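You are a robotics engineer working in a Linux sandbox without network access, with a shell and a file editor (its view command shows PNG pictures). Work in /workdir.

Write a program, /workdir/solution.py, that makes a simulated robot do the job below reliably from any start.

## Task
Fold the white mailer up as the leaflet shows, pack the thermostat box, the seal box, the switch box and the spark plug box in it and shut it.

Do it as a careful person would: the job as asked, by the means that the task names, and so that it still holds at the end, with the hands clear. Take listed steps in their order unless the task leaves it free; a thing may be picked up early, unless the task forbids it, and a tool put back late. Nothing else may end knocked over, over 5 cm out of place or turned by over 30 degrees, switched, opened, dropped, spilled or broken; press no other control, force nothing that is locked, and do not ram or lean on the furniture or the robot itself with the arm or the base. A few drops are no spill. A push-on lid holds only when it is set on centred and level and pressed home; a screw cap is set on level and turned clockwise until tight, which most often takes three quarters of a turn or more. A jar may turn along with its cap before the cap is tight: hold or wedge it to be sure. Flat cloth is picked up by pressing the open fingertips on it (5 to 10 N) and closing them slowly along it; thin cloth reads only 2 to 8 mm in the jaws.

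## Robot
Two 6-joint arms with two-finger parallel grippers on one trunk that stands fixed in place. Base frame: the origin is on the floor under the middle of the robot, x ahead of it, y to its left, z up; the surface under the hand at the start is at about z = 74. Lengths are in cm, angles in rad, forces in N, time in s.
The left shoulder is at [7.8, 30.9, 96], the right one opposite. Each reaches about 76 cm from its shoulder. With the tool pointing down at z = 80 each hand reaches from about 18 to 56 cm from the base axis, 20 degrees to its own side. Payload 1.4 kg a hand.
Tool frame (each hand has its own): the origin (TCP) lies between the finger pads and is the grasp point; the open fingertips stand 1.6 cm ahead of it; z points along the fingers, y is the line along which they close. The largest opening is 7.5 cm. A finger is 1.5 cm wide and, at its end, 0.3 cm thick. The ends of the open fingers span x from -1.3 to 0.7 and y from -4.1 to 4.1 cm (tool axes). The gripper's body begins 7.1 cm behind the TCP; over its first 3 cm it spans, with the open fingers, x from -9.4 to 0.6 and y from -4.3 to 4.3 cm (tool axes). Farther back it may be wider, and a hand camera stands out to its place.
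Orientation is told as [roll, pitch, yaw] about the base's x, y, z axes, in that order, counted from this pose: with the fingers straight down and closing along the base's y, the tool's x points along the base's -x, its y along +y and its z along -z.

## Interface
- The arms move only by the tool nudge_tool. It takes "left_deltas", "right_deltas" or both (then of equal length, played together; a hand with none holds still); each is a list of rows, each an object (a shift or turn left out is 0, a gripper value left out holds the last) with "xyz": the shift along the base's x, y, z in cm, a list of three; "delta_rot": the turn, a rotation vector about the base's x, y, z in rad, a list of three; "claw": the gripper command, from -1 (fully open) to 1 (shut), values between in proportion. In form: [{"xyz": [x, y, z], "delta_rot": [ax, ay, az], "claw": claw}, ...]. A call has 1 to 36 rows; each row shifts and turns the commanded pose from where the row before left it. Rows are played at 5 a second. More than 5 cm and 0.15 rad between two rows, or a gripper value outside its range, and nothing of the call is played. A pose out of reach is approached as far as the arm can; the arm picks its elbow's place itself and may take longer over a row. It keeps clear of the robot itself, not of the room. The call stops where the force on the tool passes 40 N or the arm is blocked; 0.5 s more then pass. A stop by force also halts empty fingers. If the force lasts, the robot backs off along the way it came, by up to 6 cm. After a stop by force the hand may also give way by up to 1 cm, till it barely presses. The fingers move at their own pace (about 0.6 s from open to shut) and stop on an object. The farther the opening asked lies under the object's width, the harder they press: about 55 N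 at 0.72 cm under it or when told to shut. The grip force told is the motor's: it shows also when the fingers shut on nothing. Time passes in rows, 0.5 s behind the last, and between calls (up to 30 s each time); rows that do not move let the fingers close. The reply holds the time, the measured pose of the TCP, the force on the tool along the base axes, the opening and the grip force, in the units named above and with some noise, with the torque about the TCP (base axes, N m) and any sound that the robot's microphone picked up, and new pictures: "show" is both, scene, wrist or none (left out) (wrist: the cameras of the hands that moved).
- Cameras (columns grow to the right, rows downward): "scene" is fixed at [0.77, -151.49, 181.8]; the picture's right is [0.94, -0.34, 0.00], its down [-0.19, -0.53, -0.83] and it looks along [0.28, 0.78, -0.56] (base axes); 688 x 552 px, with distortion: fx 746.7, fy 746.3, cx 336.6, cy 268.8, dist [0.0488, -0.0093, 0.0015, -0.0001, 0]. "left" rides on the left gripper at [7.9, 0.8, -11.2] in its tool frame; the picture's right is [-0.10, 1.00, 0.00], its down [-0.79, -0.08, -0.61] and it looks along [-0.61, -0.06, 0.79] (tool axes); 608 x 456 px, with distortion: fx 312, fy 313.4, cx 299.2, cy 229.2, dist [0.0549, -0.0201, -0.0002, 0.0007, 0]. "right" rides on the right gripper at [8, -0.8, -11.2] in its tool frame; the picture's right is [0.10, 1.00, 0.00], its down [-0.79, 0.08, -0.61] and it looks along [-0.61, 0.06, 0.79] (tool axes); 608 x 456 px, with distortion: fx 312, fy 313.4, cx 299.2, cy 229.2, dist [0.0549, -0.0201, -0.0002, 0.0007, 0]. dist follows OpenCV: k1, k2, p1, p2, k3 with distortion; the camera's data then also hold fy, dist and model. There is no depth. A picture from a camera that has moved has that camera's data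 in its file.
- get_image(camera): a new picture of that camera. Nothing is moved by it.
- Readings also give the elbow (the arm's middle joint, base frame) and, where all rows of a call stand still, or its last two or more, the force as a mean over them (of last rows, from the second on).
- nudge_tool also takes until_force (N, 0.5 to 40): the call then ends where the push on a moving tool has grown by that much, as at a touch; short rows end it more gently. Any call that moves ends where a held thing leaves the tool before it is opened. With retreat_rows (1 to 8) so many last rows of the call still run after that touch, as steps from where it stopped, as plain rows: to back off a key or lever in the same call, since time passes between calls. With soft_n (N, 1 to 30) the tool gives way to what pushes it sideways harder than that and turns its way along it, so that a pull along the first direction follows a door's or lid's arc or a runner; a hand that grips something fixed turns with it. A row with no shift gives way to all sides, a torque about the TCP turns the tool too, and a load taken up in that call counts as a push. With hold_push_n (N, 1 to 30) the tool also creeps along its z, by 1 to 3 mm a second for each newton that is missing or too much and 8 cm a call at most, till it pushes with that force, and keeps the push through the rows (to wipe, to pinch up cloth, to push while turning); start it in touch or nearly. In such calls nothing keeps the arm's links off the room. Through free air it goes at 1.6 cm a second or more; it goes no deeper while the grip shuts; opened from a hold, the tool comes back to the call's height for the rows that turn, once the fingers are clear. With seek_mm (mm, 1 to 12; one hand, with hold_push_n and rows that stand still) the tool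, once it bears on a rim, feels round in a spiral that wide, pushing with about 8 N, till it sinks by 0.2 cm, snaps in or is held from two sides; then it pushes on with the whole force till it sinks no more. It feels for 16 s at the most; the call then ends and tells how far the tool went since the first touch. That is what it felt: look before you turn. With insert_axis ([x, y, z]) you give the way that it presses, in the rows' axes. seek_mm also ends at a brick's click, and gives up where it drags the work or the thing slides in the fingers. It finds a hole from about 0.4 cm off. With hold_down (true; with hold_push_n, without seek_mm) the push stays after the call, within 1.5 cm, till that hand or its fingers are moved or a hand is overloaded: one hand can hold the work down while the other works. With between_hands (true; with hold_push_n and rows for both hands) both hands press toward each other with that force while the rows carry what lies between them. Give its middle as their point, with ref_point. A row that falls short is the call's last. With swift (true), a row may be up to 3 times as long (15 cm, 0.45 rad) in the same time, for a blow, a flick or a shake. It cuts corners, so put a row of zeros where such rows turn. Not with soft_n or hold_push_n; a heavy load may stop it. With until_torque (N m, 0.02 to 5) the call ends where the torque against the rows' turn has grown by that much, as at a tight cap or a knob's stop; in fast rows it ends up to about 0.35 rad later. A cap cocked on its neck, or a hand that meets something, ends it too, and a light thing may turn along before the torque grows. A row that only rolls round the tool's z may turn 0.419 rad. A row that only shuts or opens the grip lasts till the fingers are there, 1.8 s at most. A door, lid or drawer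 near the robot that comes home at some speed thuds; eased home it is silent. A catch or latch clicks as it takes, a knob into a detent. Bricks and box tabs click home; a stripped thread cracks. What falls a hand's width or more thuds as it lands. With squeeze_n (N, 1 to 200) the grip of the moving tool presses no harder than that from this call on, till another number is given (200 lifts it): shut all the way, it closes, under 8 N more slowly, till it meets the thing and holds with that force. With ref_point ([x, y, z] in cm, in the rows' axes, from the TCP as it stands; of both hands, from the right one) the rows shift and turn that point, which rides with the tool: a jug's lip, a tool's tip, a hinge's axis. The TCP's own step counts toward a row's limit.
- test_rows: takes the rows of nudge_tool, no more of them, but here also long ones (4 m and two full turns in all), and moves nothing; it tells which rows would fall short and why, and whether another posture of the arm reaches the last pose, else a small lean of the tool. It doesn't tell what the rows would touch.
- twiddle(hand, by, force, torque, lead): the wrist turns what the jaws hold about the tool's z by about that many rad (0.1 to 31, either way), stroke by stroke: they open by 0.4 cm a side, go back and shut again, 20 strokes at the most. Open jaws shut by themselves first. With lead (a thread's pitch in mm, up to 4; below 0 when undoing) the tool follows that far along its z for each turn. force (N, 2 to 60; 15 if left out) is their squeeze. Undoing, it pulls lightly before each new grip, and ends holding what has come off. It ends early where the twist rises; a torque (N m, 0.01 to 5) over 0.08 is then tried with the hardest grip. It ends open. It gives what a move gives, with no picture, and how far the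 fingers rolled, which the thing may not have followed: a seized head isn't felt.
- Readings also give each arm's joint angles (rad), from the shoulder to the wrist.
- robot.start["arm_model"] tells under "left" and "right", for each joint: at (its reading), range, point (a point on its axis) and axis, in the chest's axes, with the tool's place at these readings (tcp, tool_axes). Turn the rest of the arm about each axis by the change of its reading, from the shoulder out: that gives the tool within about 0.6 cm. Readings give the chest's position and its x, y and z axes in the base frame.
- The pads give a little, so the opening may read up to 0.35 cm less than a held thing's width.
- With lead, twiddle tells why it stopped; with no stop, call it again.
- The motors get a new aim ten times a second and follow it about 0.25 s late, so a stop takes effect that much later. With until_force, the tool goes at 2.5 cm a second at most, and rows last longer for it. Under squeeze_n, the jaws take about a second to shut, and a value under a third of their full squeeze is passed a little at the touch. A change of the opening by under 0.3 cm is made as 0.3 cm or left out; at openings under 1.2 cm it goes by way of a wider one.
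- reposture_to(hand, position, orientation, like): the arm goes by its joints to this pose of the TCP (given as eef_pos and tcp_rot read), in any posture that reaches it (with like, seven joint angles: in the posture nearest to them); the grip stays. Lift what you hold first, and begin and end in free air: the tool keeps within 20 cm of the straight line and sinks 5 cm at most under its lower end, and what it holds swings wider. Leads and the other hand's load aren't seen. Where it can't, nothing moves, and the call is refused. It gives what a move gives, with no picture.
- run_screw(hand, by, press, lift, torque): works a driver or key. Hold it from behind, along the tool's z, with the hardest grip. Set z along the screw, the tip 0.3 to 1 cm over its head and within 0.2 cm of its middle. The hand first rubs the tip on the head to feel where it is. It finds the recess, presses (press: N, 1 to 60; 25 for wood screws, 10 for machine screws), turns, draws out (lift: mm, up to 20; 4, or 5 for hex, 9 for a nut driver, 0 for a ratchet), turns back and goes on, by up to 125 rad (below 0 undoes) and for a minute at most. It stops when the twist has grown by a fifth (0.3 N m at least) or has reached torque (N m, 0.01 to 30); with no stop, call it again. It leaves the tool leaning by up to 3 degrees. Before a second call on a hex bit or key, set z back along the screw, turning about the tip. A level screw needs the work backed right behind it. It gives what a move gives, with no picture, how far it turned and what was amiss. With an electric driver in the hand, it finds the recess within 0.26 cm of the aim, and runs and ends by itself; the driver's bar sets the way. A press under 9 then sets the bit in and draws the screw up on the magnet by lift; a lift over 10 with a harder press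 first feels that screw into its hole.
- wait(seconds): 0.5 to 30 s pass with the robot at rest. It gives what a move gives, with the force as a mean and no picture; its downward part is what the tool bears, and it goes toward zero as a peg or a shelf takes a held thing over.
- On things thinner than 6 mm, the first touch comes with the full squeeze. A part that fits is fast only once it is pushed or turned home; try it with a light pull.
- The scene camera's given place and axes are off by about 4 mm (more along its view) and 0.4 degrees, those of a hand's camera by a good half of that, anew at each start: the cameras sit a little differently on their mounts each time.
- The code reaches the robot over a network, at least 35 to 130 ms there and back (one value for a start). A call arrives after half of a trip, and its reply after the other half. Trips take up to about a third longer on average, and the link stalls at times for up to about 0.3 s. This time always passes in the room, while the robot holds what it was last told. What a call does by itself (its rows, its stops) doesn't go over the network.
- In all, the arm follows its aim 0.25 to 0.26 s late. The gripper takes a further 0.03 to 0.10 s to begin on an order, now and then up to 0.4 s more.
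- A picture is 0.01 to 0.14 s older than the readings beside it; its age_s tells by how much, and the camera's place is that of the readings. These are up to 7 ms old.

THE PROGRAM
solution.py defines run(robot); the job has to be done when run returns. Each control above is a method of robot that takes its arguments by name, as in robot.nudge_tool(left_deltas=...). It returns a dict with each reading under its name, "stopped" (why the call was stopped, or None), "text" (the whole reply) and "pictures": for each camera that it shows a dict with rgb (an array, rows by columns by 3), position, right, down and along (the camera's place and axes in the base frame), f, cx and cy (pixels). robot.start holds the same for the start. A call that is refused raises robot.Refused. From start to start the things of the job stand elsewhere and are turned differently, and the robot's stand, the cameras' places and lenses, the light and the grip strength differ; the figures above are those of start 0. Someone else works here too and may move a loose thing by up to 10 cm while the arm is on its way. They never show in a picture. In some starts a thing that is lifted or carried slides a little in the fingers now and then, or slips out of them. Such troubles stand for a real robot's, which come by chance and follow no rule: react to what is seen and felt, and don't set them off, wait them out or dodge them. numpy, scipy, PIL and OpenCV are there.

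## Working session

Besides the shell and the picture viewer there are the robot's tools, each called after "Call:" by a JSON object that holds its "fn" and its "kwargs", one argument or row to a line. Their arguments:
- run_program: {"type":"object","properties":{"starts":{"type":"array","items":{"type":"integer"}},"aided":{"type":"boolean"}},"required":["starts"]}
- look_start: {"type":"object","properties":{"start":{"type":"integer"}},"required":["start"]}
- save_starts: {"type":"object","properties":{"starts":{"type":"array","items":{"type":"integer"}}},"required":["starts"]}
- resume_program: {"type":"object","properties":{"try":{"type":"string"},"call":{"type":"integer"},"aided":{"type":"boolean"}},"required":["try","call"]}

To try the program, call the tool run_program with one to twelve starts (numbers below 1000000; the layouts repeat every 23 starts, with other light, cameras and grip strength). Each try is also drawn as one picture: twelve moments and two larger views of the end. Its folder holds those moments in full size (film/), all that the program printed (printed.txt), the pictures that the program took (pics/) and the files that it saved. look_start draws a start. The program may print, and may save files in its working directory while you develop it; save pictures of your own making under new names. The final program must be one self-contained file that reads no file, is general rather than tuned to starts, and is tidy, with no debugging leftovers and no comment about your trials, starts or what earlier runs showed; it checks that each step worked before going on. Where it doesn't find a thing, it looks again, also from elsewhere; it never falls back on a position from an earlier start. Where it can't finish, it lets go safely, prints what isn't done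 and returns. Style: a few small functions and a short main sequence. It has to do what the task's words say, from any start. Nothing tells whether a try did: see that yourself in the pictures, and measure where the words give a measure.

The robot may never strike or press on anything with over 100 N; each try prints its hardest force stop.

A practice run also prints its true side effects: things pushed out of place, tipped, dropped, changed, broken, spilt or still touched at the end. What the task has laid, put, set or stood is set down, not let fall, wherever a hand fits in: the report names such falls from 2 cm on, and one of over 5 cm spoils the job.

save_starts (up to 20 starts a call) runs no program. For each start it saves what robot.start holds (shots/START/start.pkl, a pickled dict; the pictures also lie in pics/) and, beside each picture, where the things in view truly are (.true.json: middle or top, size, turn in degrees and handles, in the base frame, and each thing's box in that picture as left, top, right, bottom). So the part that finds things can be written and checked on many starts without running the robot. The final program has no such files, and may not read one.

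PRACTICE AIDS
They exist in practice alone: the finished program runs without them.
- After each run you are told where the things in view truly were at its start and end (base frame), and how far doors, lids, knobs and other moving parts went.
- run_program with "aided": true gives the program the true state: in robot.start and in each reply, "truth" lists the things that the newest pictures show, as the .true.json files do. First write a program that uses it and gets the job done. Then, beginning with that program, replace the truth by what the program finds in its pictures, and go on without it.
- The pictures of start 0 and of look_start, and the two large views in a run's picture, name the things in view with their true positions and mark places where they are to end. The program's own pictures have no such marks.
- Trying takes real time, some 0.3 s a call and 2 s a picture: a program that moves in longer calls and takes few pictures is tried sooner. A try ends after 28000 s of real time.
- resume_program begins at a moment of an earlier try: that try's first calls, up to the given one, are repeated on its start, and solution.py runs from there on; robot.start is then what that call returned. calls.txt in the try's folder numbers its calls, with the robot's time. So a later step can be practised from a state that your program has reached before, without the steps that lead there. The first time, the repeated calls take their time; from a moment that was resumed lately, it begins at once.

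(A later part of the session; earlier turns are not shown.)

```bash
cd /workdir; STOP='' ./build dev; cat dev.py; cat L
```

```text
# ======== development wrapper
import sys, pickle, base64, zlib, time as _time, traceback
np.set_printoptions(precision=2, suppress=True, linewidth=200)
RESUME = None
STOP = ''
DEV = {}
SHORT = {'front wall':'F','back wall':'B','lid':'Lid','tuck flap':'T','front ear':'fe','back ear':'be','outer wall':'o','wall top':'t','inner wall':'i','lid wing':'w'}
MINE = {'front':'F','back':'B','lid':'Lid','tuck':'T','front ear':'fe','back ear':'be','outer':'o','top':'t','inner':'i','wing':'w'}
def log(*a):
    with open('log.txt', 'a') as f: print(*a, file=f)
def where():
    f = sys._getframe(); o = []
    while f:
        if f.f_code.co_filename == where.__code__.co_filename and f.f_lineno < log.__code__.co_firstlineno and f.f_code.co_name not in ('send','move','both','play','run','attempt','firmly','view','see','<listcomp>','<lambda>','update'):
            o.append('%s:%d' % (f.f_code.co_name, f.f_lineno))
        f = f.f_back
    return '>'.join(o[::-1])
class Counted:
    def __init__(s, robot):
        s.r = robot; s.n = 0; s.Refused = robot.Refused; s.start = robot.start; s.T = {}; s.shown = {}; s.clock = 0; s.note(robot.start)
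    def note(s, r):
        t = r.get('truth') or []; s.fresh = set()
        for x in (t['things'] if isinstance(t, dict) else t):
            n = x['name']
            if 'now' in x and n.startswith('white'):
                n = n[13:]; pre = ''
                if n.startswith(('left', 'right')): pre = n[0].upper(); n = n.split(' ', 1)[1]
                s.T[pre + SHORT[n]] = x['now']; s.fresh.add(pre + SHORT[n])
            elif 'centre' in x and 'yaw' in x:
                k = 'M' if n == 'white mailer' else n.split()[0][:6]
                s.T[k] = V(*x['centre'][:2], x['yaw'], x['centre'][2] - 74, x['tilt']); s.fresh.add(k)
    def changes(s):
        o = []
        for k, v in s.T.items():
            old = s.shown.get(k)
            if np.ndim(v):
                if old is None or np.any(np.abs(v - old) > (.25, .25, 1.5, .25, 1.5)): o.append('%s(%.1f %.1f %.0f z%.1f t%.0f)' % (k, *v)); s.shown[k] = v
            elif abs(v - (old or 0)) >= 3: o.append('%s=%.0f' % (k, v)); s.shown[k] = v
        return ' '.join(o)
    def __getattr__(s, k):
        def f(*a, **kw):
            s.n += 1; r = getattr(s.r, k)(*a, **kw); s.note(r); s.clock = r.get('clock', s.clock)
            extra = [t for t in r.get('text', '').split('\n') if t and k != 'get_image' and not t.startswith(('left_', 'right_', 'chest', 'clock', 'left joints', 'right joints', 'stops so far'))]
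            o = ''
            if 'bot' in DEV and k == 'nudge_tool':
                B = DEV['mailer'].pose
                for arm in DEV['bot'].arms:
                    if arm.name + '_deltas' in kw:
                        q = np.array(r[arm.name + '_joint angles'])[JOINTS]; p = tf(inv(B), arm.tip(q)[:3, 3]); g = tf(inv(B), arm.tip(arm.goal)[:3, 3])
                        o += ' %s(%.1f %.1f %.1f)e(%.1f %.1f %.1f)F(%.0f %.0f %.0f)o%.2f' % (arm.name[0].upper(), *p, *(p - g), *(B[:3, :3].T @ r[arm.name + '_ft_force']), r[arm.name + '_opening'])
            if k != 'get_image': log('%d t%.0f %s%s |' % (s.n, s.clock, where(), o), s.changes(), '>>' + str(extra) if extra else '')
            return r
        return f
_view = Bot.view
def view(self, arm):
    picture = self.robot.get_image(camera=arm.name)['pictures'][arm.name]
    v = View(arm, picture); v.n = self.robot.n; M = DEV['mailer']
    with open('views.pkl', 'ab') as f:
        pickle.dump(dict(n=v.n, arm=arm.name, q=arm.q, backlash=arm.backlash, where=where(), T=dict(self.robot.T), fresh=self.robot.fresh, cam={k: x for k, x in picture.items() if k != 'rgb'},
                         mailer={k: x for k, x in M.__dict__.items() if k != 'arms'}), f)
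    return v
Bot.view = view
def true_angle(M, name):
    T = DEV['bot'].robot.T
    if name[0] in '+-': return T.get('RL'[int((name[0] == '+') != (M.mirror[0, 0] > 0))] + MINE[name[1:]])
    return T.get(MINE[name])
_fit, _update, _find, _judge = Mailer.fit, Mailer.update, Box.find, Mailer.judge
def fit(self, *a):
    r = _fit(self, *a); DEV.setdefault('shares', []).append('%.2f' % r[0]); return r
def update(self, v):
    t0 = _time.process_time(); DEV['shares'] = []; ok = _update(self, v); T = DEV['bot'].robot.T
    e = self.place - T['M'][:3] if 'M' in T else self.place.copy(); e[2] = wrap(e[2])
    bad = ' '.join('%s %.0f/%.0f' % (n, self.angle[n], true_angle(self, n)) for n in FLAPS if true_angle(self, n) is not None and abs(self.angle[n] - true_angle(self, n)) > 4)
    log('%d   see %s %s %s %s err(%.2f %.2f %.1f) sd %.2f cpu %.1f' % (v.n, v.arm.name[0], where(), '/'.join(DEV['shares']), 'ok' if ok else 'NO', *e, np.sqrt(self.cov[48, 48] + self.cov[49, 49]), _time.process_time() - t0), bad)
    return ok
def find_box(self, views, *a):
    t0 = _time.process_time(); ok = _find(self, views, *a); t = DEV['bot'].robot.T.get(self.name.split()[0][:6])
    e = self.place - t[:3] if t is not None else self.place.copy(); e[2] = (e[2] + self.period / 2) % self.period - self.period / 2
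    log('%d   box %s %s %s err(%.2f %.2f %.0f) cpu %.1f' % (views[-1].n, self.name[:6], where(), 'ok' if ok else 'NO', *e, _time.process_time() - t0))
    return ok
def judge(self, views, flap):
    a = self.angle[flap]; r = _judge(self, views, flap)
    if r: log('  JUDGE', flap, round(a), '->', self.angle[flap], 'true', true_angle(self, flap))
    return r
Mailer.fit, Mailer.update, Box.find, Mailer.judge = fit, update, find_box, judge
_stuck = Stuck.__init__
def stuck(self, *a): log('STUCK', where(), *a); _stuck(self, *a)
Stuck.__init__ = stuck
_run, _job, _attempt, _Bot, _Mailer = run, job, attempt, Bot.__init__, Mailer.__init__
class Done(Exception): pass
class Noted:
    def __init__(s, step, f): s.step, s.f = step, f
    def __call__(s, *a): return s.f(*a)
    def __eq__(s, o): return s.step is o
def bot_init(self, robot): _Bot(self, robot); DEV['bot'] = self
def mailer_init(self, arms): _Mailer(self, arms); DEV['mailer'] = self
Bot.__init__, Mailer.__init__ = bot_init, mailer_init
def job(bot, boxes):
    steps = _job(bot, boxes); DEV['steps'] = list(steps); DEV['boxes'] = steps[1][2]; ck = DEV.get('ck')
    if ck:
        for arm, d in zip(bot.arms, ck['arms']): arm.__dict__.update(d)
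        DEV['mailer'].__dict__.update(ck['mailer']); bot.reply = ck['reply']; bot.robot.T.update(ck['T'])
        for box, p in zip(DEV['boxes'], ck['boxes']): box.place = p
        steps = steps[[s[0] for s in steps].index(ck['name']):]
    return steps
def attempt(bot, mailer, boxes, step, *arguments):
    k, name = next((k, s[0]) for k, s in enumerate(DEV['steps']) if s[1] is step and all(a is b for a, b in zip(s[2:], arguments)) and not DEV.get(k))
    DEV[k] = True
    slim = lambda r: {k: v for k, v in r.items() if k not in ('truth', 'text', 'pictures')}
    start = dict(slim(bot.robot.start), text='', pictures={n: {k: v for k, v in p.items() if k != 'rgb'} for n, p in bot.robot.start['pictures'].items()})
    pickle.dump(dict(name=name, n=bot.robot.n, start=start, reply=slim(bot.reply), arms=[a.__dict__ for a in bot.arms], T=bot.robot.T,
                     mailer={k: v for k, v in mailer.__dict__.items() if k != 'arms'}, boxes=[b.place for b in DEV['boxes']]), open('ck%02d.pkl' % k, 'wb'))
    if STOP and STOP in name: raise Done()
    log('## %d %s (call %d)' % (k, name, bot.robot.n))
    def noted(*a):
        r = step(*a)
        if r is not None and not r: log('NOT OK', name)
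        return r
    noted.step = step
    _attempt(bot, mailer, boxes, Noted(step, noted), *arguments)
def run(robot):
    robot = Counted(robot)
    if RESUME:
        ck = DEV['ck'] = min(pickle.loads(zlib.decompress(base64.b64decode(RESUME))), key=lambda c: sum(np.abs(np.array(c['reply'][k]) - robot.start[k]).sum() for k in ('left_joint angles', 'right_joint angles')) + abs(c['reply']['clock'] - robot.start['clock']) / 100); robot.start = ck['start']; robot.n = ck['n']
    try:
        _run(robot); log('END')
    except Done: log('STOPPED')
    except Exception: log('CRASH', traceback.format_exc()); print(traceback.format_exc())
#!/bin/bash
# ./L run start [from-pattern] [to-pattern] : compact log
f=runs/$1_start$2/log.txt
sed -n "/${3:-^}/,/${4:-ZZZZ}/p" $f | grep -v 'scan:\|settle:\|go_home' | sed -E 's/>(travel|grip|wait|rise|sweep|approach|slide_under):[0-9]+/>\1/g; s/(position|make_room|fold_side|fold_back|fold_front|pack|fetch|park|carry|fold_wing):[0-9]+>//g; s/ cpu [0-9.]+//; s/ \| +$//; s/ t[0-9]+ / /' | cut -c1-${W:-190}
```

Call:
{"fn": "run_program", "kwargs": {
  "starts": [2,4,5,7,8,9],
  "aided": true
}}

```text
start 2: the program ran to its end; ended at 880 s after 543 calls; force stops 0; side effects: none; picture: runs/061_start2/film.png
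truly, at the start (base frame, cm): white mailer middle [45.1, 6.9, 74.1], turned 176.0 degrees; thermostat box middle [56.4, 34.7, 75.3], turned -3.0 degrees; white mailer inside top [45.1, 6.5, 74.3], turned 176.0 degrees; seal box middle [35.0, 37.4, 74.9], turned 155.0 degrees; switch box middle [50.3, -29.3, 75.3], turned -33.0 degrees; spark plug box middle [59.8, -43.9, 75.1], turned 169.0 degrees; white mailer right front ear middle [34.9, 15.5, 74.1], turned to -0.0 degrees (shut 90.0, open 0.0); white mailer right wall top middle [30.2, 7.9, 74.1], turned to -0.0 degrees (shut 90.0, open 0.0); white mailer right inner wall middle [27.0, 8.1, 74.1], turned to -0.0 degrees (shut 90.0, open 0.0); white mailer right outer wall middle [33.4, 7.7, 74.1], turned to -0.0 degrees (shut 90.0, open 0.0); white mailer front wall middle [45.6, 14.9, 74.1], turned to 0.0 degrees (shut 90.0, open 0.0); white mailer right back ear middle [33.9, -0.3, 74.1], turned to 0.0 degrees (shut 90.0, open 0.0); white mailer right lid wing middle [34.3, -8.4, 74.1], turned to 0.0 degrees (shut 90.0, open 0.0); white mailer back wall middle [44.6, -1.1, 74.1], turned to -0.0 degrees (shut 90.0, open 0.0); white mailer lid middle [44.1, -9.0, 74.1], turned to -0.0 degrees (shut 90.0, open 0.0); white mailer tuck flap middle [43.6, -16.5, 74.1], turned to -0.0 degrees (shut 90.0, open 0.0)
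truly, at the end (base frame, cm): white mailer middle [42.5, -0.4, 74.1], turned -91.0 degrees; thermostat box middle [43.8, 2.6, 75.6], turned -1.0 degrees; white mailer inside top [42.9, -0.4, 74.3], turned -91.0 degrees; seal box middle [43.2, 3.9, 77.8], turned 178.0 degrees; switch box middle [42.8, -3.2, 75.6], turned 1.0 degrees; spark plug box middle [43.3, -2.9, 78.0], turned -93.0 degrees; white mailer right lid wing middle [45.4, -7.9, 84.9], turned to 96.1 degrees (shut 90.0, open 0.0); white mailer left lid wing middle [45.6, 7.2, 84.9], turned to 90.3 degrees (shut 90.0, open 0.0); white mailer right wall top middle [42.3, -8.9, 80.0], turned to 80.7 degrees (shut 90.0, open 0.0); white mailer left wall top middle [42.6, 8.1, 80.0], turned to 82.6 degrees (shut 90.0, open 0.0); white mailer tuck flap middle [46.6, -0.5, 92.3], turned to 18.0 degrees (shut 90.0, open 0.0); white mailer right outer wall middle [42.3, -9.3, 77.1], turned to 89.6 degrees (shut 90.0, open 0.0); white mailer left outer wall middle [42.7, 8.4, 77.1], turned to 89.6 degrees (shut 90.0, open 0.0); white mailer right inner wall middle [42.3, -8.6, 77.2], turned to 98.5 degrees (shut 90.0, open 0.0); white mailer left inner wall middle [42.6, 7.7, 77.2], turned to 96.6 degrees (shut 90.0, open 0.0); white mailer lid middle [47.6, -0.5, 84.9], turned to 1.5 degrees (shut 90.0, open 0.0)
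truly, parts that move: white mailer right front ear turns from 90 (shut) to 0 (open) degrees: -0 at the start, -17.6 to 153.7 on the way, 89.4 at the end; white mailer right wall top turns from 90 (shut) to 0 (open) degrees: -0 at the start, -0 to 99.2 on the way, 80.7 at the end; white mailer right inner wall turns from 90 (shut) to 0 (open) degrees: -0 at the start, -0 to 107 on the way, 98.5 at the end; white mailer right outer wall turns from 90 (shut) to 0 (open) degrees: -0 at the start, -0 to 90.4 on the way, 89.6 at the end; white mailer front wall turns from 90 (shut) to 0 (open) degrees: 0 at the start, 0 to 142.8 on the way, 89.8 at the end; white mailer right back ear turns from 90 (shut) to 0 (open) degrees: 0 at the start, -58.2 to 156.5 on the way, 89.4 at the end; white mailer right lid wing turns from 90 (shut) to 0 (open) degrees: 0 at the start, -5.2 to 167.3 on the way, 96.1 at the end; white mailer back wall turns from 90 (shut) to 0 (open) degrees: -0 at the start, -0 to 154.8 on the way, 89.6 at the end
Stopped: the mailer is not where it was. Not done: fold the tuck flap, shut the lid

start 4: the program ran to its end; ended at 726 s after 450 calls; force stops 0; side effects: none; picture: runs/061_start4/film.png
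truly, at the start (base frame, cm): white mailer middle [46.0, -11.7, 74.1], turned -146.0 degrees; thermostat box middle [40.1, 29.8, 75.3], turned 40.0 degrees; white mailer inside top [46.2, -12.0, 74.3], turned -146.0 degrees; seal box middle [36.1, 10.7, 74.9], turned -91.0 degrees; switch box middle [37.8, -31.7, 75.3], turned 127.0 degrees; spark plug box middle [30.8, -39.3, 75.1], turned -169.0 degrees; white mailer front wall middle [41.5, -5.0, 74.1], turned to 0.0 degrees (shut 90.0, open 0.0); white mailer right inner wall middle [31.0, -21.9, 74.1], turned to -0.0 degrees (shut 90.0, open 0.0); white mailer right wall top middle [33.6, -20.1, 74.1], turned to -0.0 degrees (shut 90.0, open 0.0); white mailer right back ear middle [41.6, -24.2, 74.1], turned to 0.0 degrees (shut 90.0, open 0.0); white mailer right outer wall middle [36.3, -18.3, 74.1], turned to -0.0 degrees (shut 90.0, open 0.0); white mailer left front ear middle [50.4, 0.9, 74.1], turned to -0.0 degrees (shut 90.0, open 0.0); white mailer right lid wing middle [46.9, -30.4, 74.1], turned to 0.0 degrees (shut 90.0, open 0.0); white mailer right front ear middle [32.7, -11.2, 74.1], turned to -0.0 degrees (shut 90.0, open 0.0); white mailer back wall middle [50.5, -18.3, 74.1], turned to -0.0 degrees (shut 90.0, open 0.0); white mailer lid middle [55.0, -24.9, 74.1], turned to -0.0 degrees (shut 90.0, open 0.0)
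truly, at the end (base frame, cm): white mailer middle [41.7, -0.7, 74.1], turned -92.0 degrees; thermostat box middle [49.0, 42.7, 75.3], turned 17.0 degrees; white mailer inside top [42.1, -0.7, 74.3], turned -92.0 degrees; seal box middle [39.1, 46.7, 74.9], turned 27.0 degrees; switch box middle [59.7, -23.8, 75.3], turned -173.0 degrees; spark plug box middle [37.3, -47.5, 75.1], turned 150.0 degrees; white mailer right lid wing middle [46.6, -10.7, 85.0], turned to 1.4 degrees (shut 90.0, open 0.0); white mailer left lid wing middle [47.4, 8.9, 85.0], turned to 0.6 degrees (shut 90.0, open 0.0); white mailer right wall top middle [41.4, -9.2, 80.0], turned to 81.7 degrees (shut 90.0, open 0.0); white mailer left wall top middle [42.1, 7.8, 80.0], turned to 83.7 degrees (shut 90.0, open 0.0); white mailer tuck flap middle [46.6, -0.9, 92.4], turned to 14.0 degrees (shut 90.0, open 0.0); white mailer left front ear middle [39.2, 7.9, 76.9], turned to 89.4 degrees (shut 90.0, open 0.0); white mailer right outer wall middle [41.4, -9.5, 77.1], turned to 89.6 degrees (shut 90.0, open 0.0); white mailer left outer wall middle [42.1, 8.2, 77.1], turned to 89.5 degrees (shut 90.0, open 0.0); white mailer right inner wall middle [41.4, -8.8, 77.2], turned to 97.5 degrees (shut 90.0, open 0.0); white mailer left inner wall middle [42.1, 7.5, 77.2], turned to 95.5 degrees (shut 90.0, open 0.0)
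truly, parts that move: white mailer front wall turns from 90 (shut) to 0 (open) degrees: 0 at the start, -0.2 to 142.1 on the way, 90.3 at the end; white mailer right inner wall turns from 90 (shut) to 0 (open) degrees: -0 at the start, -0 to 110.1 on the way, 97.5 at the end; white mailer right wall top turns from 90 (shut) to 0 (open) degrees: -0 at the start, -0 to 98.6 on the way, 81.7 at the end; white mailer right back ear turns from 90 (shut) to 0 (open) degrees: 0 at the start, -59.6 to 154.6 on the way, 89.4 at the end; white mailer right outer wall turns from 90 (shut) to 0 (open) degrees: -0 at the start, -0 to 90 on the way, 89.6 at the end; white mailer left front ear turns from 90 (shut) to 0 (open) degrees: -0 at the start, -15.4 to 154.2 on the way, 89.4 at the end; white mailer right lid wing turns from 90 (shut) to 0 (open) degrees: 0 at the start, -0.2 to 1.4 on the way, 1.4 at the end; white mailer right front ear turns from 90 (shut) to 0 (open) degrees: -0 at the start, -15.4 to 153 on the way, 89.5 at the end
Stopped: the mailer is not where it was. Not done: pack the thermostat box, pack the switch box, pack the seal box, pack the spark plug box, fold the left wing, fold the right wing, fold the tuck flap, shut the lid

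start 5: the program ran to its end; ended at 1074 s after 640 calls; force stops 0; side effects: none; picture: runs/061_start5/film.png
truly, at the start (base frame, cm): white mailer middle [48.0, 2.9, 74.1], turned 108.0 degrees; thermostat box middle [45.6, 27.1, 75.3], turned -176.0 degrees; white mailer inside top [47.6, 2.8, 74.3], turned 108.0 degrees; seal box middle [62.6, 31.8, 74.9], turned -177.0 degrees; switch box middle [45.1, -21.2, 75.3], turned -170.0 degrees; spark plug box middle [42.5, -37.5, 75.1], turned 20.0 degrees; white mailer tuck flap middle [25.6, -4.2, 74.1], turned to -0.0 degrees (shut 90.0, open 0.0); white mailer left lid wing middle [35.7, -11.3, 74.1], turned to 0.0 degrees (shut 90.0, open 0.0); white mailer lid middle [32.8, -1.9, 74.1], turned to -0.0 degrees (shut 90.0, open 0.0); white mailer right lid wing middle [29.8, 7.4, 74.1], turned to 0.0 degrees (shut 90.0, open 0.0); white mailer back wall middle [40.3, 0.5, 74.1], turned to -0.0 degrees (shut 90.0, open 0.0); white mailer left back ear middle [43.7, -9.7, 74.1], turned to 0.0 degrees (shut 90.0, open 0.0); white mailer right back ear middle [37.2, 10.8, 74.1], turned to 0.0 degrees (shut 90.0, open 0.0); white mailer left outer wall middle [51.5, -8.3, 74.1], turned to -0.0 degrees (shut 90.0, open 0.0); white mailer left wall top middle [52.5, -11.4, 74.1], turned to -0.0 degrees (shut 90.0, open 0.0); white mailer left inner wall middle [53.4, -14.4, 74.1], turned to -0.0 degrees (shut 90.0, open 0.0)
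truly, at the end (base frame, cm): white mailer left wall top middle [40.2, 9.4, 80.0], turned to 81.9 degrees (shut 90.0, open 0.0); white mailer right wall top middle [40.0, -7.6, 80.0], turned to 80.4 degrees (shut 90.0, open 0.0); white mailer left outer wall middle [40.2, 9.7, 77.1], turned to 89.6 degrees (shut 90.0, open 0.0); white mailer left inner wall middle [40.2, 9.0, 77.2], turned to 97.3 degrees (shut 90.0, open 0.0); white mailer left lid wing middle [40.3, 8.3, 77.6], turned to 96.4 degrees (shut 90.0, open 0.0); white mailer right outer wall middle [40.0, -8.0, 77.1], turned to 89.6 degrees (shut 90.0, open 0.0); white mailer right inner wall middle [40.0, -7.3, 77.2], turned to 98.8 degrees (shut 90.0, open 0.0); white mailer right lid wing middle [40.1, -6.6, 77.6], turned to 96.2 degrees (shut 90.0, open 0.0); white mailer lid middle [40.1, 0.9, 79.7], turned to 91.2 degrees (shut 90.0, open 0.0); white mailer front wall middle [34.9, 0.9, 77.0], turned to 89.1 degrees (shut 90.0, open 0.0); white mailer tuck flap middle [35.2, 0.9, 77.0], turned to 88.4 degrees (shut 90.0, open 0.0); white mailer back wall middle [45.2, 0.8, 77.1], turned to 91.3 degrees (shut 90.0, open 0.0); nail brush middle [60.9, -35.0, 75.7], turned -85.0 degrees
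truly, parts that move: white mailer tuck flap turns from 90 (shut) to 0 (open) degrees: -0 at the start, -0 to 139.3 on the way, 88.4 at the end; white mailer left lid wing turns from 90 (shut) to 0 (open) degrees: 0 at the start, -1.3 to 168.3 on the way, 96.4 at the end; white mailer lid turns from 90 (shut) to 0 (open) degrees: -0 at the start, -12.9 to 91.3 on the way, 91.2 at the end; white mailer right lid wing turns from 90 (shut) to 0 (open) degrees: 0 at the start, -1.1 to 168.2 on the way, 96.2 at the end; white mailer back wall turns from 90 (shut) to 0 (open) degrees: -0 at the start, -0.1 to 153.5 on the way, 91.3 at the end; white mailer left back ear turns from 90 (shut) to 0 (open) degrees: 0 at the start, -53.6 to 143.9 on the way, 89.5 at the end; white mailer right back ear turns from 90 (shut) to 0 (open) degrees: 0 at the start, -53.6 to 163.4 on the way, 89.5 at the end; white mailer left outer wall turns from 90 (shut) to 0 (open) degrees: -0 at the start, -0 to 90.4 on the way, 89.6 at the end

start 7: the program ran to its end; ended at 1134 s after 697 calls; force stops 0; side effects: none; picture: runs/061_start7/film.png
truly, at the start (base frame, cm): white mailer middle [53.6, -4.1, 74.1], turned 101.0 degrees; thermostat box middle [38.4, 23.9, 75.3], turned -26.0 degrees; white mailer inside top [53.2, -4.2, 74.3], turned 101.0 degrees; seal box middle [51.5, 30.3, 74.9], turned -41.0 degrees; switch box middle [40.5, -25.5, 75.3], turned 124.0 degrees; spark plug box middle [50.6, -50.1, 75.1], turned 117.0 degrees; white mailer left lid wing middle [39.9, -16.8, 74.1], turned to 0.0 degrees (shut 90.0, open 0.0); white mailer right lid wing middle [36.0, 2.4, 74.1], turned to 0.0 degrees (shut 90.0, open 0.0); white mailer lid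 middle [38.0, -7.2, 74.1], turned to -0.0 degrees (shut 90.0, open 0.0); white mailer tuck flap middle [30.6, -8.7, 74.1], turned to -0.0 degrees (shut 90.0, open 0.0); white mailer right back ear middle [43.8, 4.9, 74.1], turned to 0.0 degrees (shut 90.0, open 0.0); white mailer left back ear middle [48.0, -16.2, 74.1], turned to 0.0 degrees (shut 90.0, open 0.0); white mailer back wall middle [45.7, -5.7, 74.1], turned to -0.0 degrees (shut 90.0, open 0.0); white mailer right wall top middle [50.7, 10.6, 74.1], turned to -0.0 degrees (shut 90.0, open 0.0); white mailer right inner wall middle [50.1, 13.7, 74.1], turned to -0.0 degrees (shut 90.0, open 0.0); white mailer right outer wall middle [51.3, 7.4, 74.1], turned to -0.0 degrees (shut 90.0, open 0.0)
truly, at the end (base frame, cm): white mailer middle [38.9, 11.7, 74.1], turned -71.0 degrees; thermostat box middle [38.2, 14.1, 75.6], turned 20.0 degrees; white mailer inside top [39.3, 11.8, 74.3], turned -71.0 degrees; seal box middle [38.6, 14.8, 77.8], turned 19.0 degrees; switch box middle [41.2, 8.6, 75.6], turned -159.0 degrees; spark plug box middle [41.2, 8.6, 78.0], turned -70.0 degrees; white mailer tuck flap middle [41.0, 12.4, 90.3], turned to 72.6 degrees (shut 90.0, open 0.0); white mailer left lid wing middle [39.3, 20.1, 84.7], turned to 88.7 degrees (shut 90.0, open 0.0); white mailer left wall top middle [36.1, 19.8, 80.0], turned to 81.2 degrees (shut 90.0, open 0.0); white mailer lid middle [43.8, 13.4, 84.9], turned to 11.8 degrees (shut 90.0, open 0.0); white mailer left outer wall middle [36.0, 20.1, 77.1], turned to 89.6 degrees (shut 90.0, open 0.0); white mailer left inner wall middle [36.2, 19.4, 77.2], turned to 98.0 degrees (shut 90.0, open 0.0); white mailer left back ear middle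 [43.0, 22.9, 76.7], turned to -71.9 degrees (shut 90.0, open 0.0); white mailer front wall middle [34.0, 10.0, 77.0], turned to 89.8 degrees (shut 90.0, open 0.0); white mailer right lid wing middle [44.6, 5.0, 84.7], turned to 75.1 degrees (shut 90.0, open 0.0); white mailer back wall middle [44.0, 13.5, 77.1], turned to 84.0 degrees (shut 90.0, open 0.0)
truly, parts that move: white mailer left lid wing turns from 90 (shut) to 0 (open) degrees: 0 at the start, 0 to 156.4 on the way, 88.7 at the end; white mailer right lid wing turns from 90 (shut) to 0 (open) degrees: 0 at the start, -7 to 152.5 on the way, 75.1 at the end; white mailer lid turns from 90 (shut) to 0 (open) degrees: -0 at the start, -15.6 to 27 on the way, 11.8 at the end; white mailer tuck flap turns from 90 (shut) to 0 (open) degrees: -0 at the start, -0 to 116.9 on the way, 72.6 at the end; white mailer right back ear turns from 90 (shut) to 0 (open) degrees: 0 at the start, -68 to 0.3 on the way, -61.5 at the end; white mailer left back ear turns from 90 (shut) to 0 (open) degrees: 0 at the start, -140 to 0.1 on the way, -71.9 at the end; white mailer back wall turns from 90 (shut) to 0 (open) degrees: -0 at the start, -0 to 155.8 on the way, 84 at the end; white mailer right wall top turns from 90 (shut) to 0 (open) degrees: -0 at the start, -0 to 99 on the way, 81 at the end
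Stopped: the mailer is not where it was. Not done: shut the lid

start 8: the program ran to its end; ended at 1040 s after 622 calls; force stops 0; side effects: none; picture: runs/061_start8/film.png
truly, at the start (base frame, cm): white mailer middle [46.6, 3.6, 74.1], turned -61.0 degrees; thermostat box middle [49.7, 43.4, 75.3], turned 147.0 degrees; white mailer inside top [46.9, 3.8, 74.3], turned -61.0 degrees; seal box middle [47.3, 24.9, 74.9], turned -7.0 degrees; switch box middle [41.9, -16.4, 75.3], turned 167.0 degrees; spark plug box middle [41.0, -27.4, 75.1], turned 172.0 degrees; white mailer left inner wall middle [37.7, 19.4, 74.1], turned to -0.0 degrees (shut 90.0, open 0.0); white mailer left wall top middle [39.3, 16.7, 74.1], turned to -0.0 degrees (shut 90.0, open 0.0); white mailer front wall middle [39.6, -0.3, 74.1], turned to 0.0 degrees (shut 90.0, open 0.0); white mailer left outer wall middle [40.8, 13.9, 74.1], turned to -0.0 degrees (shut 90.0, open 0.0); white mailer right front ear middle [44.9, -9.6, 74.1], turned to -0.0 degrees (shut 90.0, open 0.0); white mailer left front ear middle [34.4, 9.1, 74.1], turned to -0.0 degrees (shut 90.0, open 0.0); white mailer left back ear middle [48.2, 16.8, 74.1], turned to 0.0 degrees (shut 90.0, open 0.0); white mailer right outer wall middle [52.3, -6.7, 74.1], turned to -0.0 degrees (shut 90.0, open 0.0); white mailer right wall top middle [53.8, -9.5, 74.1], turned to -0.0 degrees (shut 90.0, open 0.0); white mailer left lid wing middle [55.8, 19.9, 74.1], turned to 0.0 degrees (shut 90.0, open 0.0)
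truly, at the end (base frame, cm): white mailer right wall top middle [41.5, -9.4, 80.0], turned to 83.7 degrees (shut 90.0, open 0.0); white mailer left wall top middle [41.8, 7.7, 80.0], turned to 80.5 degrees (shut 90.0, open 0.0); white mailer right outer wall middle [41.4, -9.7, 77.1], turned to 89.5 degrees (shut 90.0, open 0.0); white mailer right lid wing middle [41.6, -8.6, 77.6], turned to 89.0 degrees (shut 90.0, open 0.0); white mailer right inner wall middle [41.5, -9.0, 77.2], turned to 95.5 degrees (shut 90.0, open 0.0); white mailer left outer wall middle [41.8, 8.0, 77.1], turned to 89.6 degrees (shut 90.0, open 0.0); white mailer left inner wall middle [41.8, 7.3, 77.2], turned to 98.7 degrees (shut 90.0, open 0.0); white mailer left lid wing middle [41.9, 6.7, 77.6], turned to 93.8 degrees (shut 90.0, open 0.0); white mailer lid middle [41.7, -0.9, 79.7], turned to 91.3 degrees (shut 90.0, open 0.0); white mailer front wall middle [36.4, -0.8, 77.0], turned to 89.1 degrees (shut 90.0, open 0.0); white mailer tuck flap middle [36.7, -0.8, 76.9], turned to 88.2 degrees (shut 90.0, open 0.0); white mailer back wall middle [46.7, -1.0, 77.1], turned to 91.3 degrees (shut 90.0, open 0.0); nail brush middle [60.9, -35.0, 75.7], turned -85.0 degrees
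truly, parts that move: white mailer left inner wall turns from 90 (shut) to 0 (open) degrees: -0 at the start, -0 to 110.1 on the way, 98.7 at the end; white mailer left wall top turns from 90 (shut) to 0 (open) degrees: -0 at the start, -0 to 99.2 on the way, 80.5 at the end; white mailer front wall turns from 90 (shut) to 0 (open) degrees: 0 at the start, 0 to 142 on the way, 89.1 at the end; white mailer left outer wall turns from 90 (shut) to 0 (open) degrees: -0 at the start, -0 to 90.4 on the way, 89.6 at the end; white mailer right front ear turns from 90 (shut) to 0 (open) degrees: -0 at the start, -15.1 to 160.9 on the way, 89.4 at the end; white mailer left front ear turns from 90 (shut) to 0 (open) degrees: -0 at the start, -15.1 to 152.5 on the way, 89.4 at the end; white mailer left back ear turns from 90 (shut) to 0 (open) degrees: 0 at the start, -67.4 to 157.4 on the way, 89.5 at the end; white mailer right outer wall turns from 90 (shut) to 0 (open) degrees: -0 at the start, -0.5 to 90.4 on the way, 89.5 at the end

start 9: the program ran to its end; ended at 1012 s after 636 calls; force stops 0; side effects: none; picture: runs/061_start9/film.png
truly, at the start (base frame, cm): white mailer middle [39.4, -4.5, 74.1], turned -91.0 degrees; thermostat box middle [35.1, 28.5, 75.3], turned 165.0 degrees; white mailer inside top [39.8, -4.5, 74.3], turned -91.0 degrees; seal box middle [52.8, 32.2, 74.9], turned -61.0 degrees; switch box middle [40.7, -30.8, 75.3], turned 60.0 degrees; spark plug box middle [45.7, -41.7, 75.1], turned 151.0 degrees; white mailer right front ear middle [31.3, -15.0, 74.1], turned to -0.0 degrees (shut 90.0, open 0.0); white mailer front wall middle [31.4, -4.3, 74.1], turned to 0.0 degrees (shut 90.0, open 0.0);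 white mailer right outer wall middle [39.2, -16.2, 74.1], turned to -0.0 degrees (shut 90.0, open 0.0); white mailer right wall top middle [39.1, -19.4, 74.1], turned to -0.0 degrees (shut 90.0, open 0.0); white mailer right inner wall middle [39.0, -22.6, 74.1], turned to -0.0 degrees (shut 90.0, open 0.0); white mailer right back ear middle [47.1, -15.4, 74.1], turned to 0.0 degrees (shut 90.0, open 0.0); white mailer back wall middle [47.5, -4.7, 74.1], turned to -0.0 degrees (shut 90.0, open 0.0); white mailer left front ear middle [31.8, 6.5, 74.1], turned to -0.0 degrees (shut 90.0, open 0.0); white mailer left outer wall middle [39.7, 7.3, 74.1], turned to -0.0 degrees (shut 90.0, open 0.0); white mailer left wall top middle [39.8, 10.5, 74.1], turned to -0.0 degrees (shut 90.0, open 0.0)
truly, at the end (base frame, cm): white mailer left wall top middle [40.1, 8.6, 80.0], turned to 81.3 degrees (shut 90.0, open 0.0); white mailer right wall top middle [40.0, -8.4, 80.0], turned to 81.8 degrees (shut 90.0, open 0.0); white mailer left outer wall middle [40.1, 8.9, 77.1], turned to 89.6 degrees (shut 90.0, open 0.0); white mailer left lid wing middle [40.2, 7.8, 77.6], turned to 89.7 degrees (shut 90.0, open 0.0); white mailer left inner wall middle [40.1, 8.2, 77.2], turned to 97.9 degrees (shut 90.0, open 0.0); white mailer right outer wall middle [40.0, -8.8, 77.1], turned to 89.6 degrees (shut 90.0, open 0.0); white mailer right lid wing middle [40.1, -7.6, 77.6], turned to 89.0 degrees (shut 90.0, open 0.0); white mailer right inner wall middle [40.0, -8.0, 77.2], turned to 97.4 degrees (shut 90.0, open 0.0); white mailer lid middle [40.1, 0.1, 79.7], turned to 91.3 degrees (shut 90.0, open 0.0); white mailer front wall middle [34.9, 0.1, 77.0], turned to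 89.1 degrees (shut 90.0, open 0.0); white mailer tuck flap middle [35.2, 0.1, 77.0], turned to 88.3 degrees (shut 90.0, open 0.0); white mailer back wall middle [45.1, 0.1, 77.1], turned to 91.3 degrees (shut 90.0, open 0.0); nail brush middle [55.9, -45.0, 75.7], turned -85.0 degrees; sponge middle [65.9, 31.0, 75.6]
truly, parts that move: white mailer right front ear turns from 90 (shut) to 0 (open) degrees: -0 at the start, -11.9 to 154.4 on the way, 89.4 at the end; white mailer front wall turns from 90 (shut) to 0 (open) degrees: 0 at the start, 0 to 140.5 on the way, 89.1 at the end; white mailer right outer wall turns from 90 (shut) to 0 (open) degrees: -0 at the start, -0 to 90 on the way, 89.6 at the end; white mailer right wall top turns from 90 (shut) to 0 (open) degrees: -0 at the start, -0 to 98.3 on the way, 81.8 at the end; white mailer right inner wall turns from 90 (shut) to 0 (open) degrees: -0 at the start, -0 to 110.4 on the way, 97.4 at the end; white mailer right back ear turns from 90 (shut) to 0 (open) degrees: 0 at the start, -58.7 to 160.8 on the way, 89.5 at the end; white mailer back wall turns from 90 (shut) to 0 (open) degrees: -0 at the start, -0 to 155 on the way, 91.3 at the end; white mailer left front ear turns from 90 (shut) to 0 (open) degrees: -0 at the start, -11.9 to 145.9 on the way, 89.4 at the end
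```

```bash
cd /workdir; N=14 W=170 ./S 061
```

```text
== runs/061_start2 543 t880 peels 3 drags 0
## 9 pack the seal box (call 388)
STUCK pack:1351>fetch:1344>pick:907 the seal box is not in the fingers
## 13 fold the tuck flap (call 509)
STUCK fold_tuck:1409>take_tuck:1379>approach:842>check_place:834 the mailer is not where it was
STUCK fold_tuck:1409>take_tuck:1379>approach:842>check_place:834 the mailer is not where it was
STUCK fold_tuck:1409>take_tuck:1379>approach:842>check_place:834 the mailer is not where it was
STUCK fold_tuck:1409>take_tuck:1379>approach:842>check_place:834 the mailer is not where it was
STUCK  the mailer is not where it was
END
== runs/061_start4 450 t726 peels 3 drags 0
## 1 make room (call 33)
STUCK position:1020>make_room:990>park:970>pick:907 the switch box is not in the fingers
## 7 pack the thermostat box (call 348)
STUCK pack:1360>check_place:834 the mailer is not where it was
STUCK pack:1360>check_place:834 the mailer is not where it was
STUCK pack:1360>check_place:834 the mailer is not where it was
STUCK pack:1360>check_place:834 the mailer is not where it was
STUCK  the mailer is not where it was
END
== runs/061_start5 638 t1074 peels 3 drags 0
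## 1 make room (call 33)
STUCK position:1020>make_room:990>park:970>pick:907 the switch box is not in the fingers
## 13 fold the tuck flap (call 547)
STUCK fold_tuck:1409>take_tuck:1379>approach:842>check_place:834 the mailer is not where it was
STUCK fold_tuck:1409>take_tuck:1379>approach:842>check_place:834 the mailer is not where it was
STUCK fold_tuck:1409>take_tuck:1379>approach:842>check_place:834 the mailer is not where it was
## 14 shut the lid (call 588)
603 t1005 shut:1459>follow:1448 M(40.7 1.0 -92 z0.1 t0) thermo(41.7 4.1 178 z1.6 t0) seal(41.5 5.1 179 z3.8 t0) T=135 >>['stopped in row 4 (left hand): the held thing lef
605 t1007 shut:1459>follow:1448 switch(41.3 -1.9 179 z1.6 t0) spark(41.4 -1.7 88 z4.0 t0) T=139 Lid=59 >>['stopped in row 2 (left hand): the held thing left the tool; the
  JUDGE lid 91 -> 50 true 43.3
NOT OK shut the lid
629 t1053 shut:1459>follow:1448 M(40.6 0.7 -91 z0.1 t0) thermo(41.6 3.9 180 z1.6 t0) seal(41.4 4.8 180 z3.8 t0) switch(41.3 -2.1 -180 z1.6 t0) spark(41.4 -1.9 89 z4.0 t0)
END
== runs/061_start7 697 t1134 peels 2 drags 0
## 1 make room (call 33)
STUCK position:1025>make_room:990>park:970>pick:907 the thermostat box is not in the fingers
## 7 pack the thermostat box (call 355)
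STUCK pack:1360>check_place:834 the mailer is not where it was
## 13 fold the tuck flap (call 526)
528   see l fold_tuck:1409>take_tuck:1379>approach:842>check_place:832 0.24/0.14 NO err(-0.39 -0.58 -0.9) sd 0.19 back 88/83 lid -10/-0 tuck 26/19 +back ear 89/-69 +wing 
STUCK fold_tuck:1409>take_tuck:1379>approach:842>check_place:834 the mailer is not where it was
STUCK fold_tuck:1409>take_tuck:1379>approach:842>check_place:834 the mailer is not where it was
544   see l fold_tuck:1409>take_tuck:1379>approach:842>check_place:832 0.28/0.12 NO err(-0.42 -0.54 -0.7) sd 0.20 back 88/83 lid -10/-0 tuck 26/19 +back ear 89/-69 +wing 
## 14 shut the lid (call 559)
576   see l shut:1451>approach:842>check_place:832 0.00/0.41 NO err(0.86 -7.30 -22.5) sd 0.20 back 87/83 lid -9/1 tuck 61/52 +back ear 89/-72 -back ear 89/-62 -wing 94/88
STUCK shut:1451>approach:842>check_place:834 the mailer is not where it was
601   see l shut:1451>approach:842>check_place:832 0.02/0.39 NO err(0.95 -7.29 -23.6) sd 0.20 back 87/83 lid -8/0 tuck 61/52 +back ear 89/-72 -back ear 89/-62 -wing 93/88
  JUDGE lid 90 -> 0 true 7.7
== runs/061_start8 620 t1040 peels 3 drags 0
## 9 pack the seal box (call 434)
STUCK pack:1351>fetch:1344>pick:907 the seal box is not in the fingers
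## 14 shut the lid (call 573)
589 t975 shut:1459>follow:1448 spark(42.8 -4.7 -90 z4.7 t30) T=130 >>['stopped in row 2 (left hand): the held thing left the tool; the commanded pose is now the measured 
590 t976 shut:1459>follow:1448  >>['stopped in row 3 (left hand): the held thing left the tool; the commanded pose is now the measured one']
  JUDGE lid 90 -> 40 true 36.7
  JUDGE tuck 90 -> 80 true 77.5
NOT OK shut the lid
END
== runs/061_start9 634 t1012 peels 4 drags 0
## 14 shut the lid (call 587)
602 t949 shut:1459>follow:1448 M(41.1 0.0 -92 z0.1 t0) spark(41.6 -3.7 -92 z4.4 t28) Lid=62 >>['stopped in row 4 (left hand): the held thing left the tool; the commanded 
604 t951 shut:1459>follow:1448 thermo(41.3 2.9 -180 z1.6 t0) seal(41.0 4.2 0 z3.8 t0) T=134 >>['stopped in row 3 (left hand): the held thing left the tool; the commanded 
  JUDGE lid 91 -> 40 true 38.2
NOT OK shut the lid
END
```

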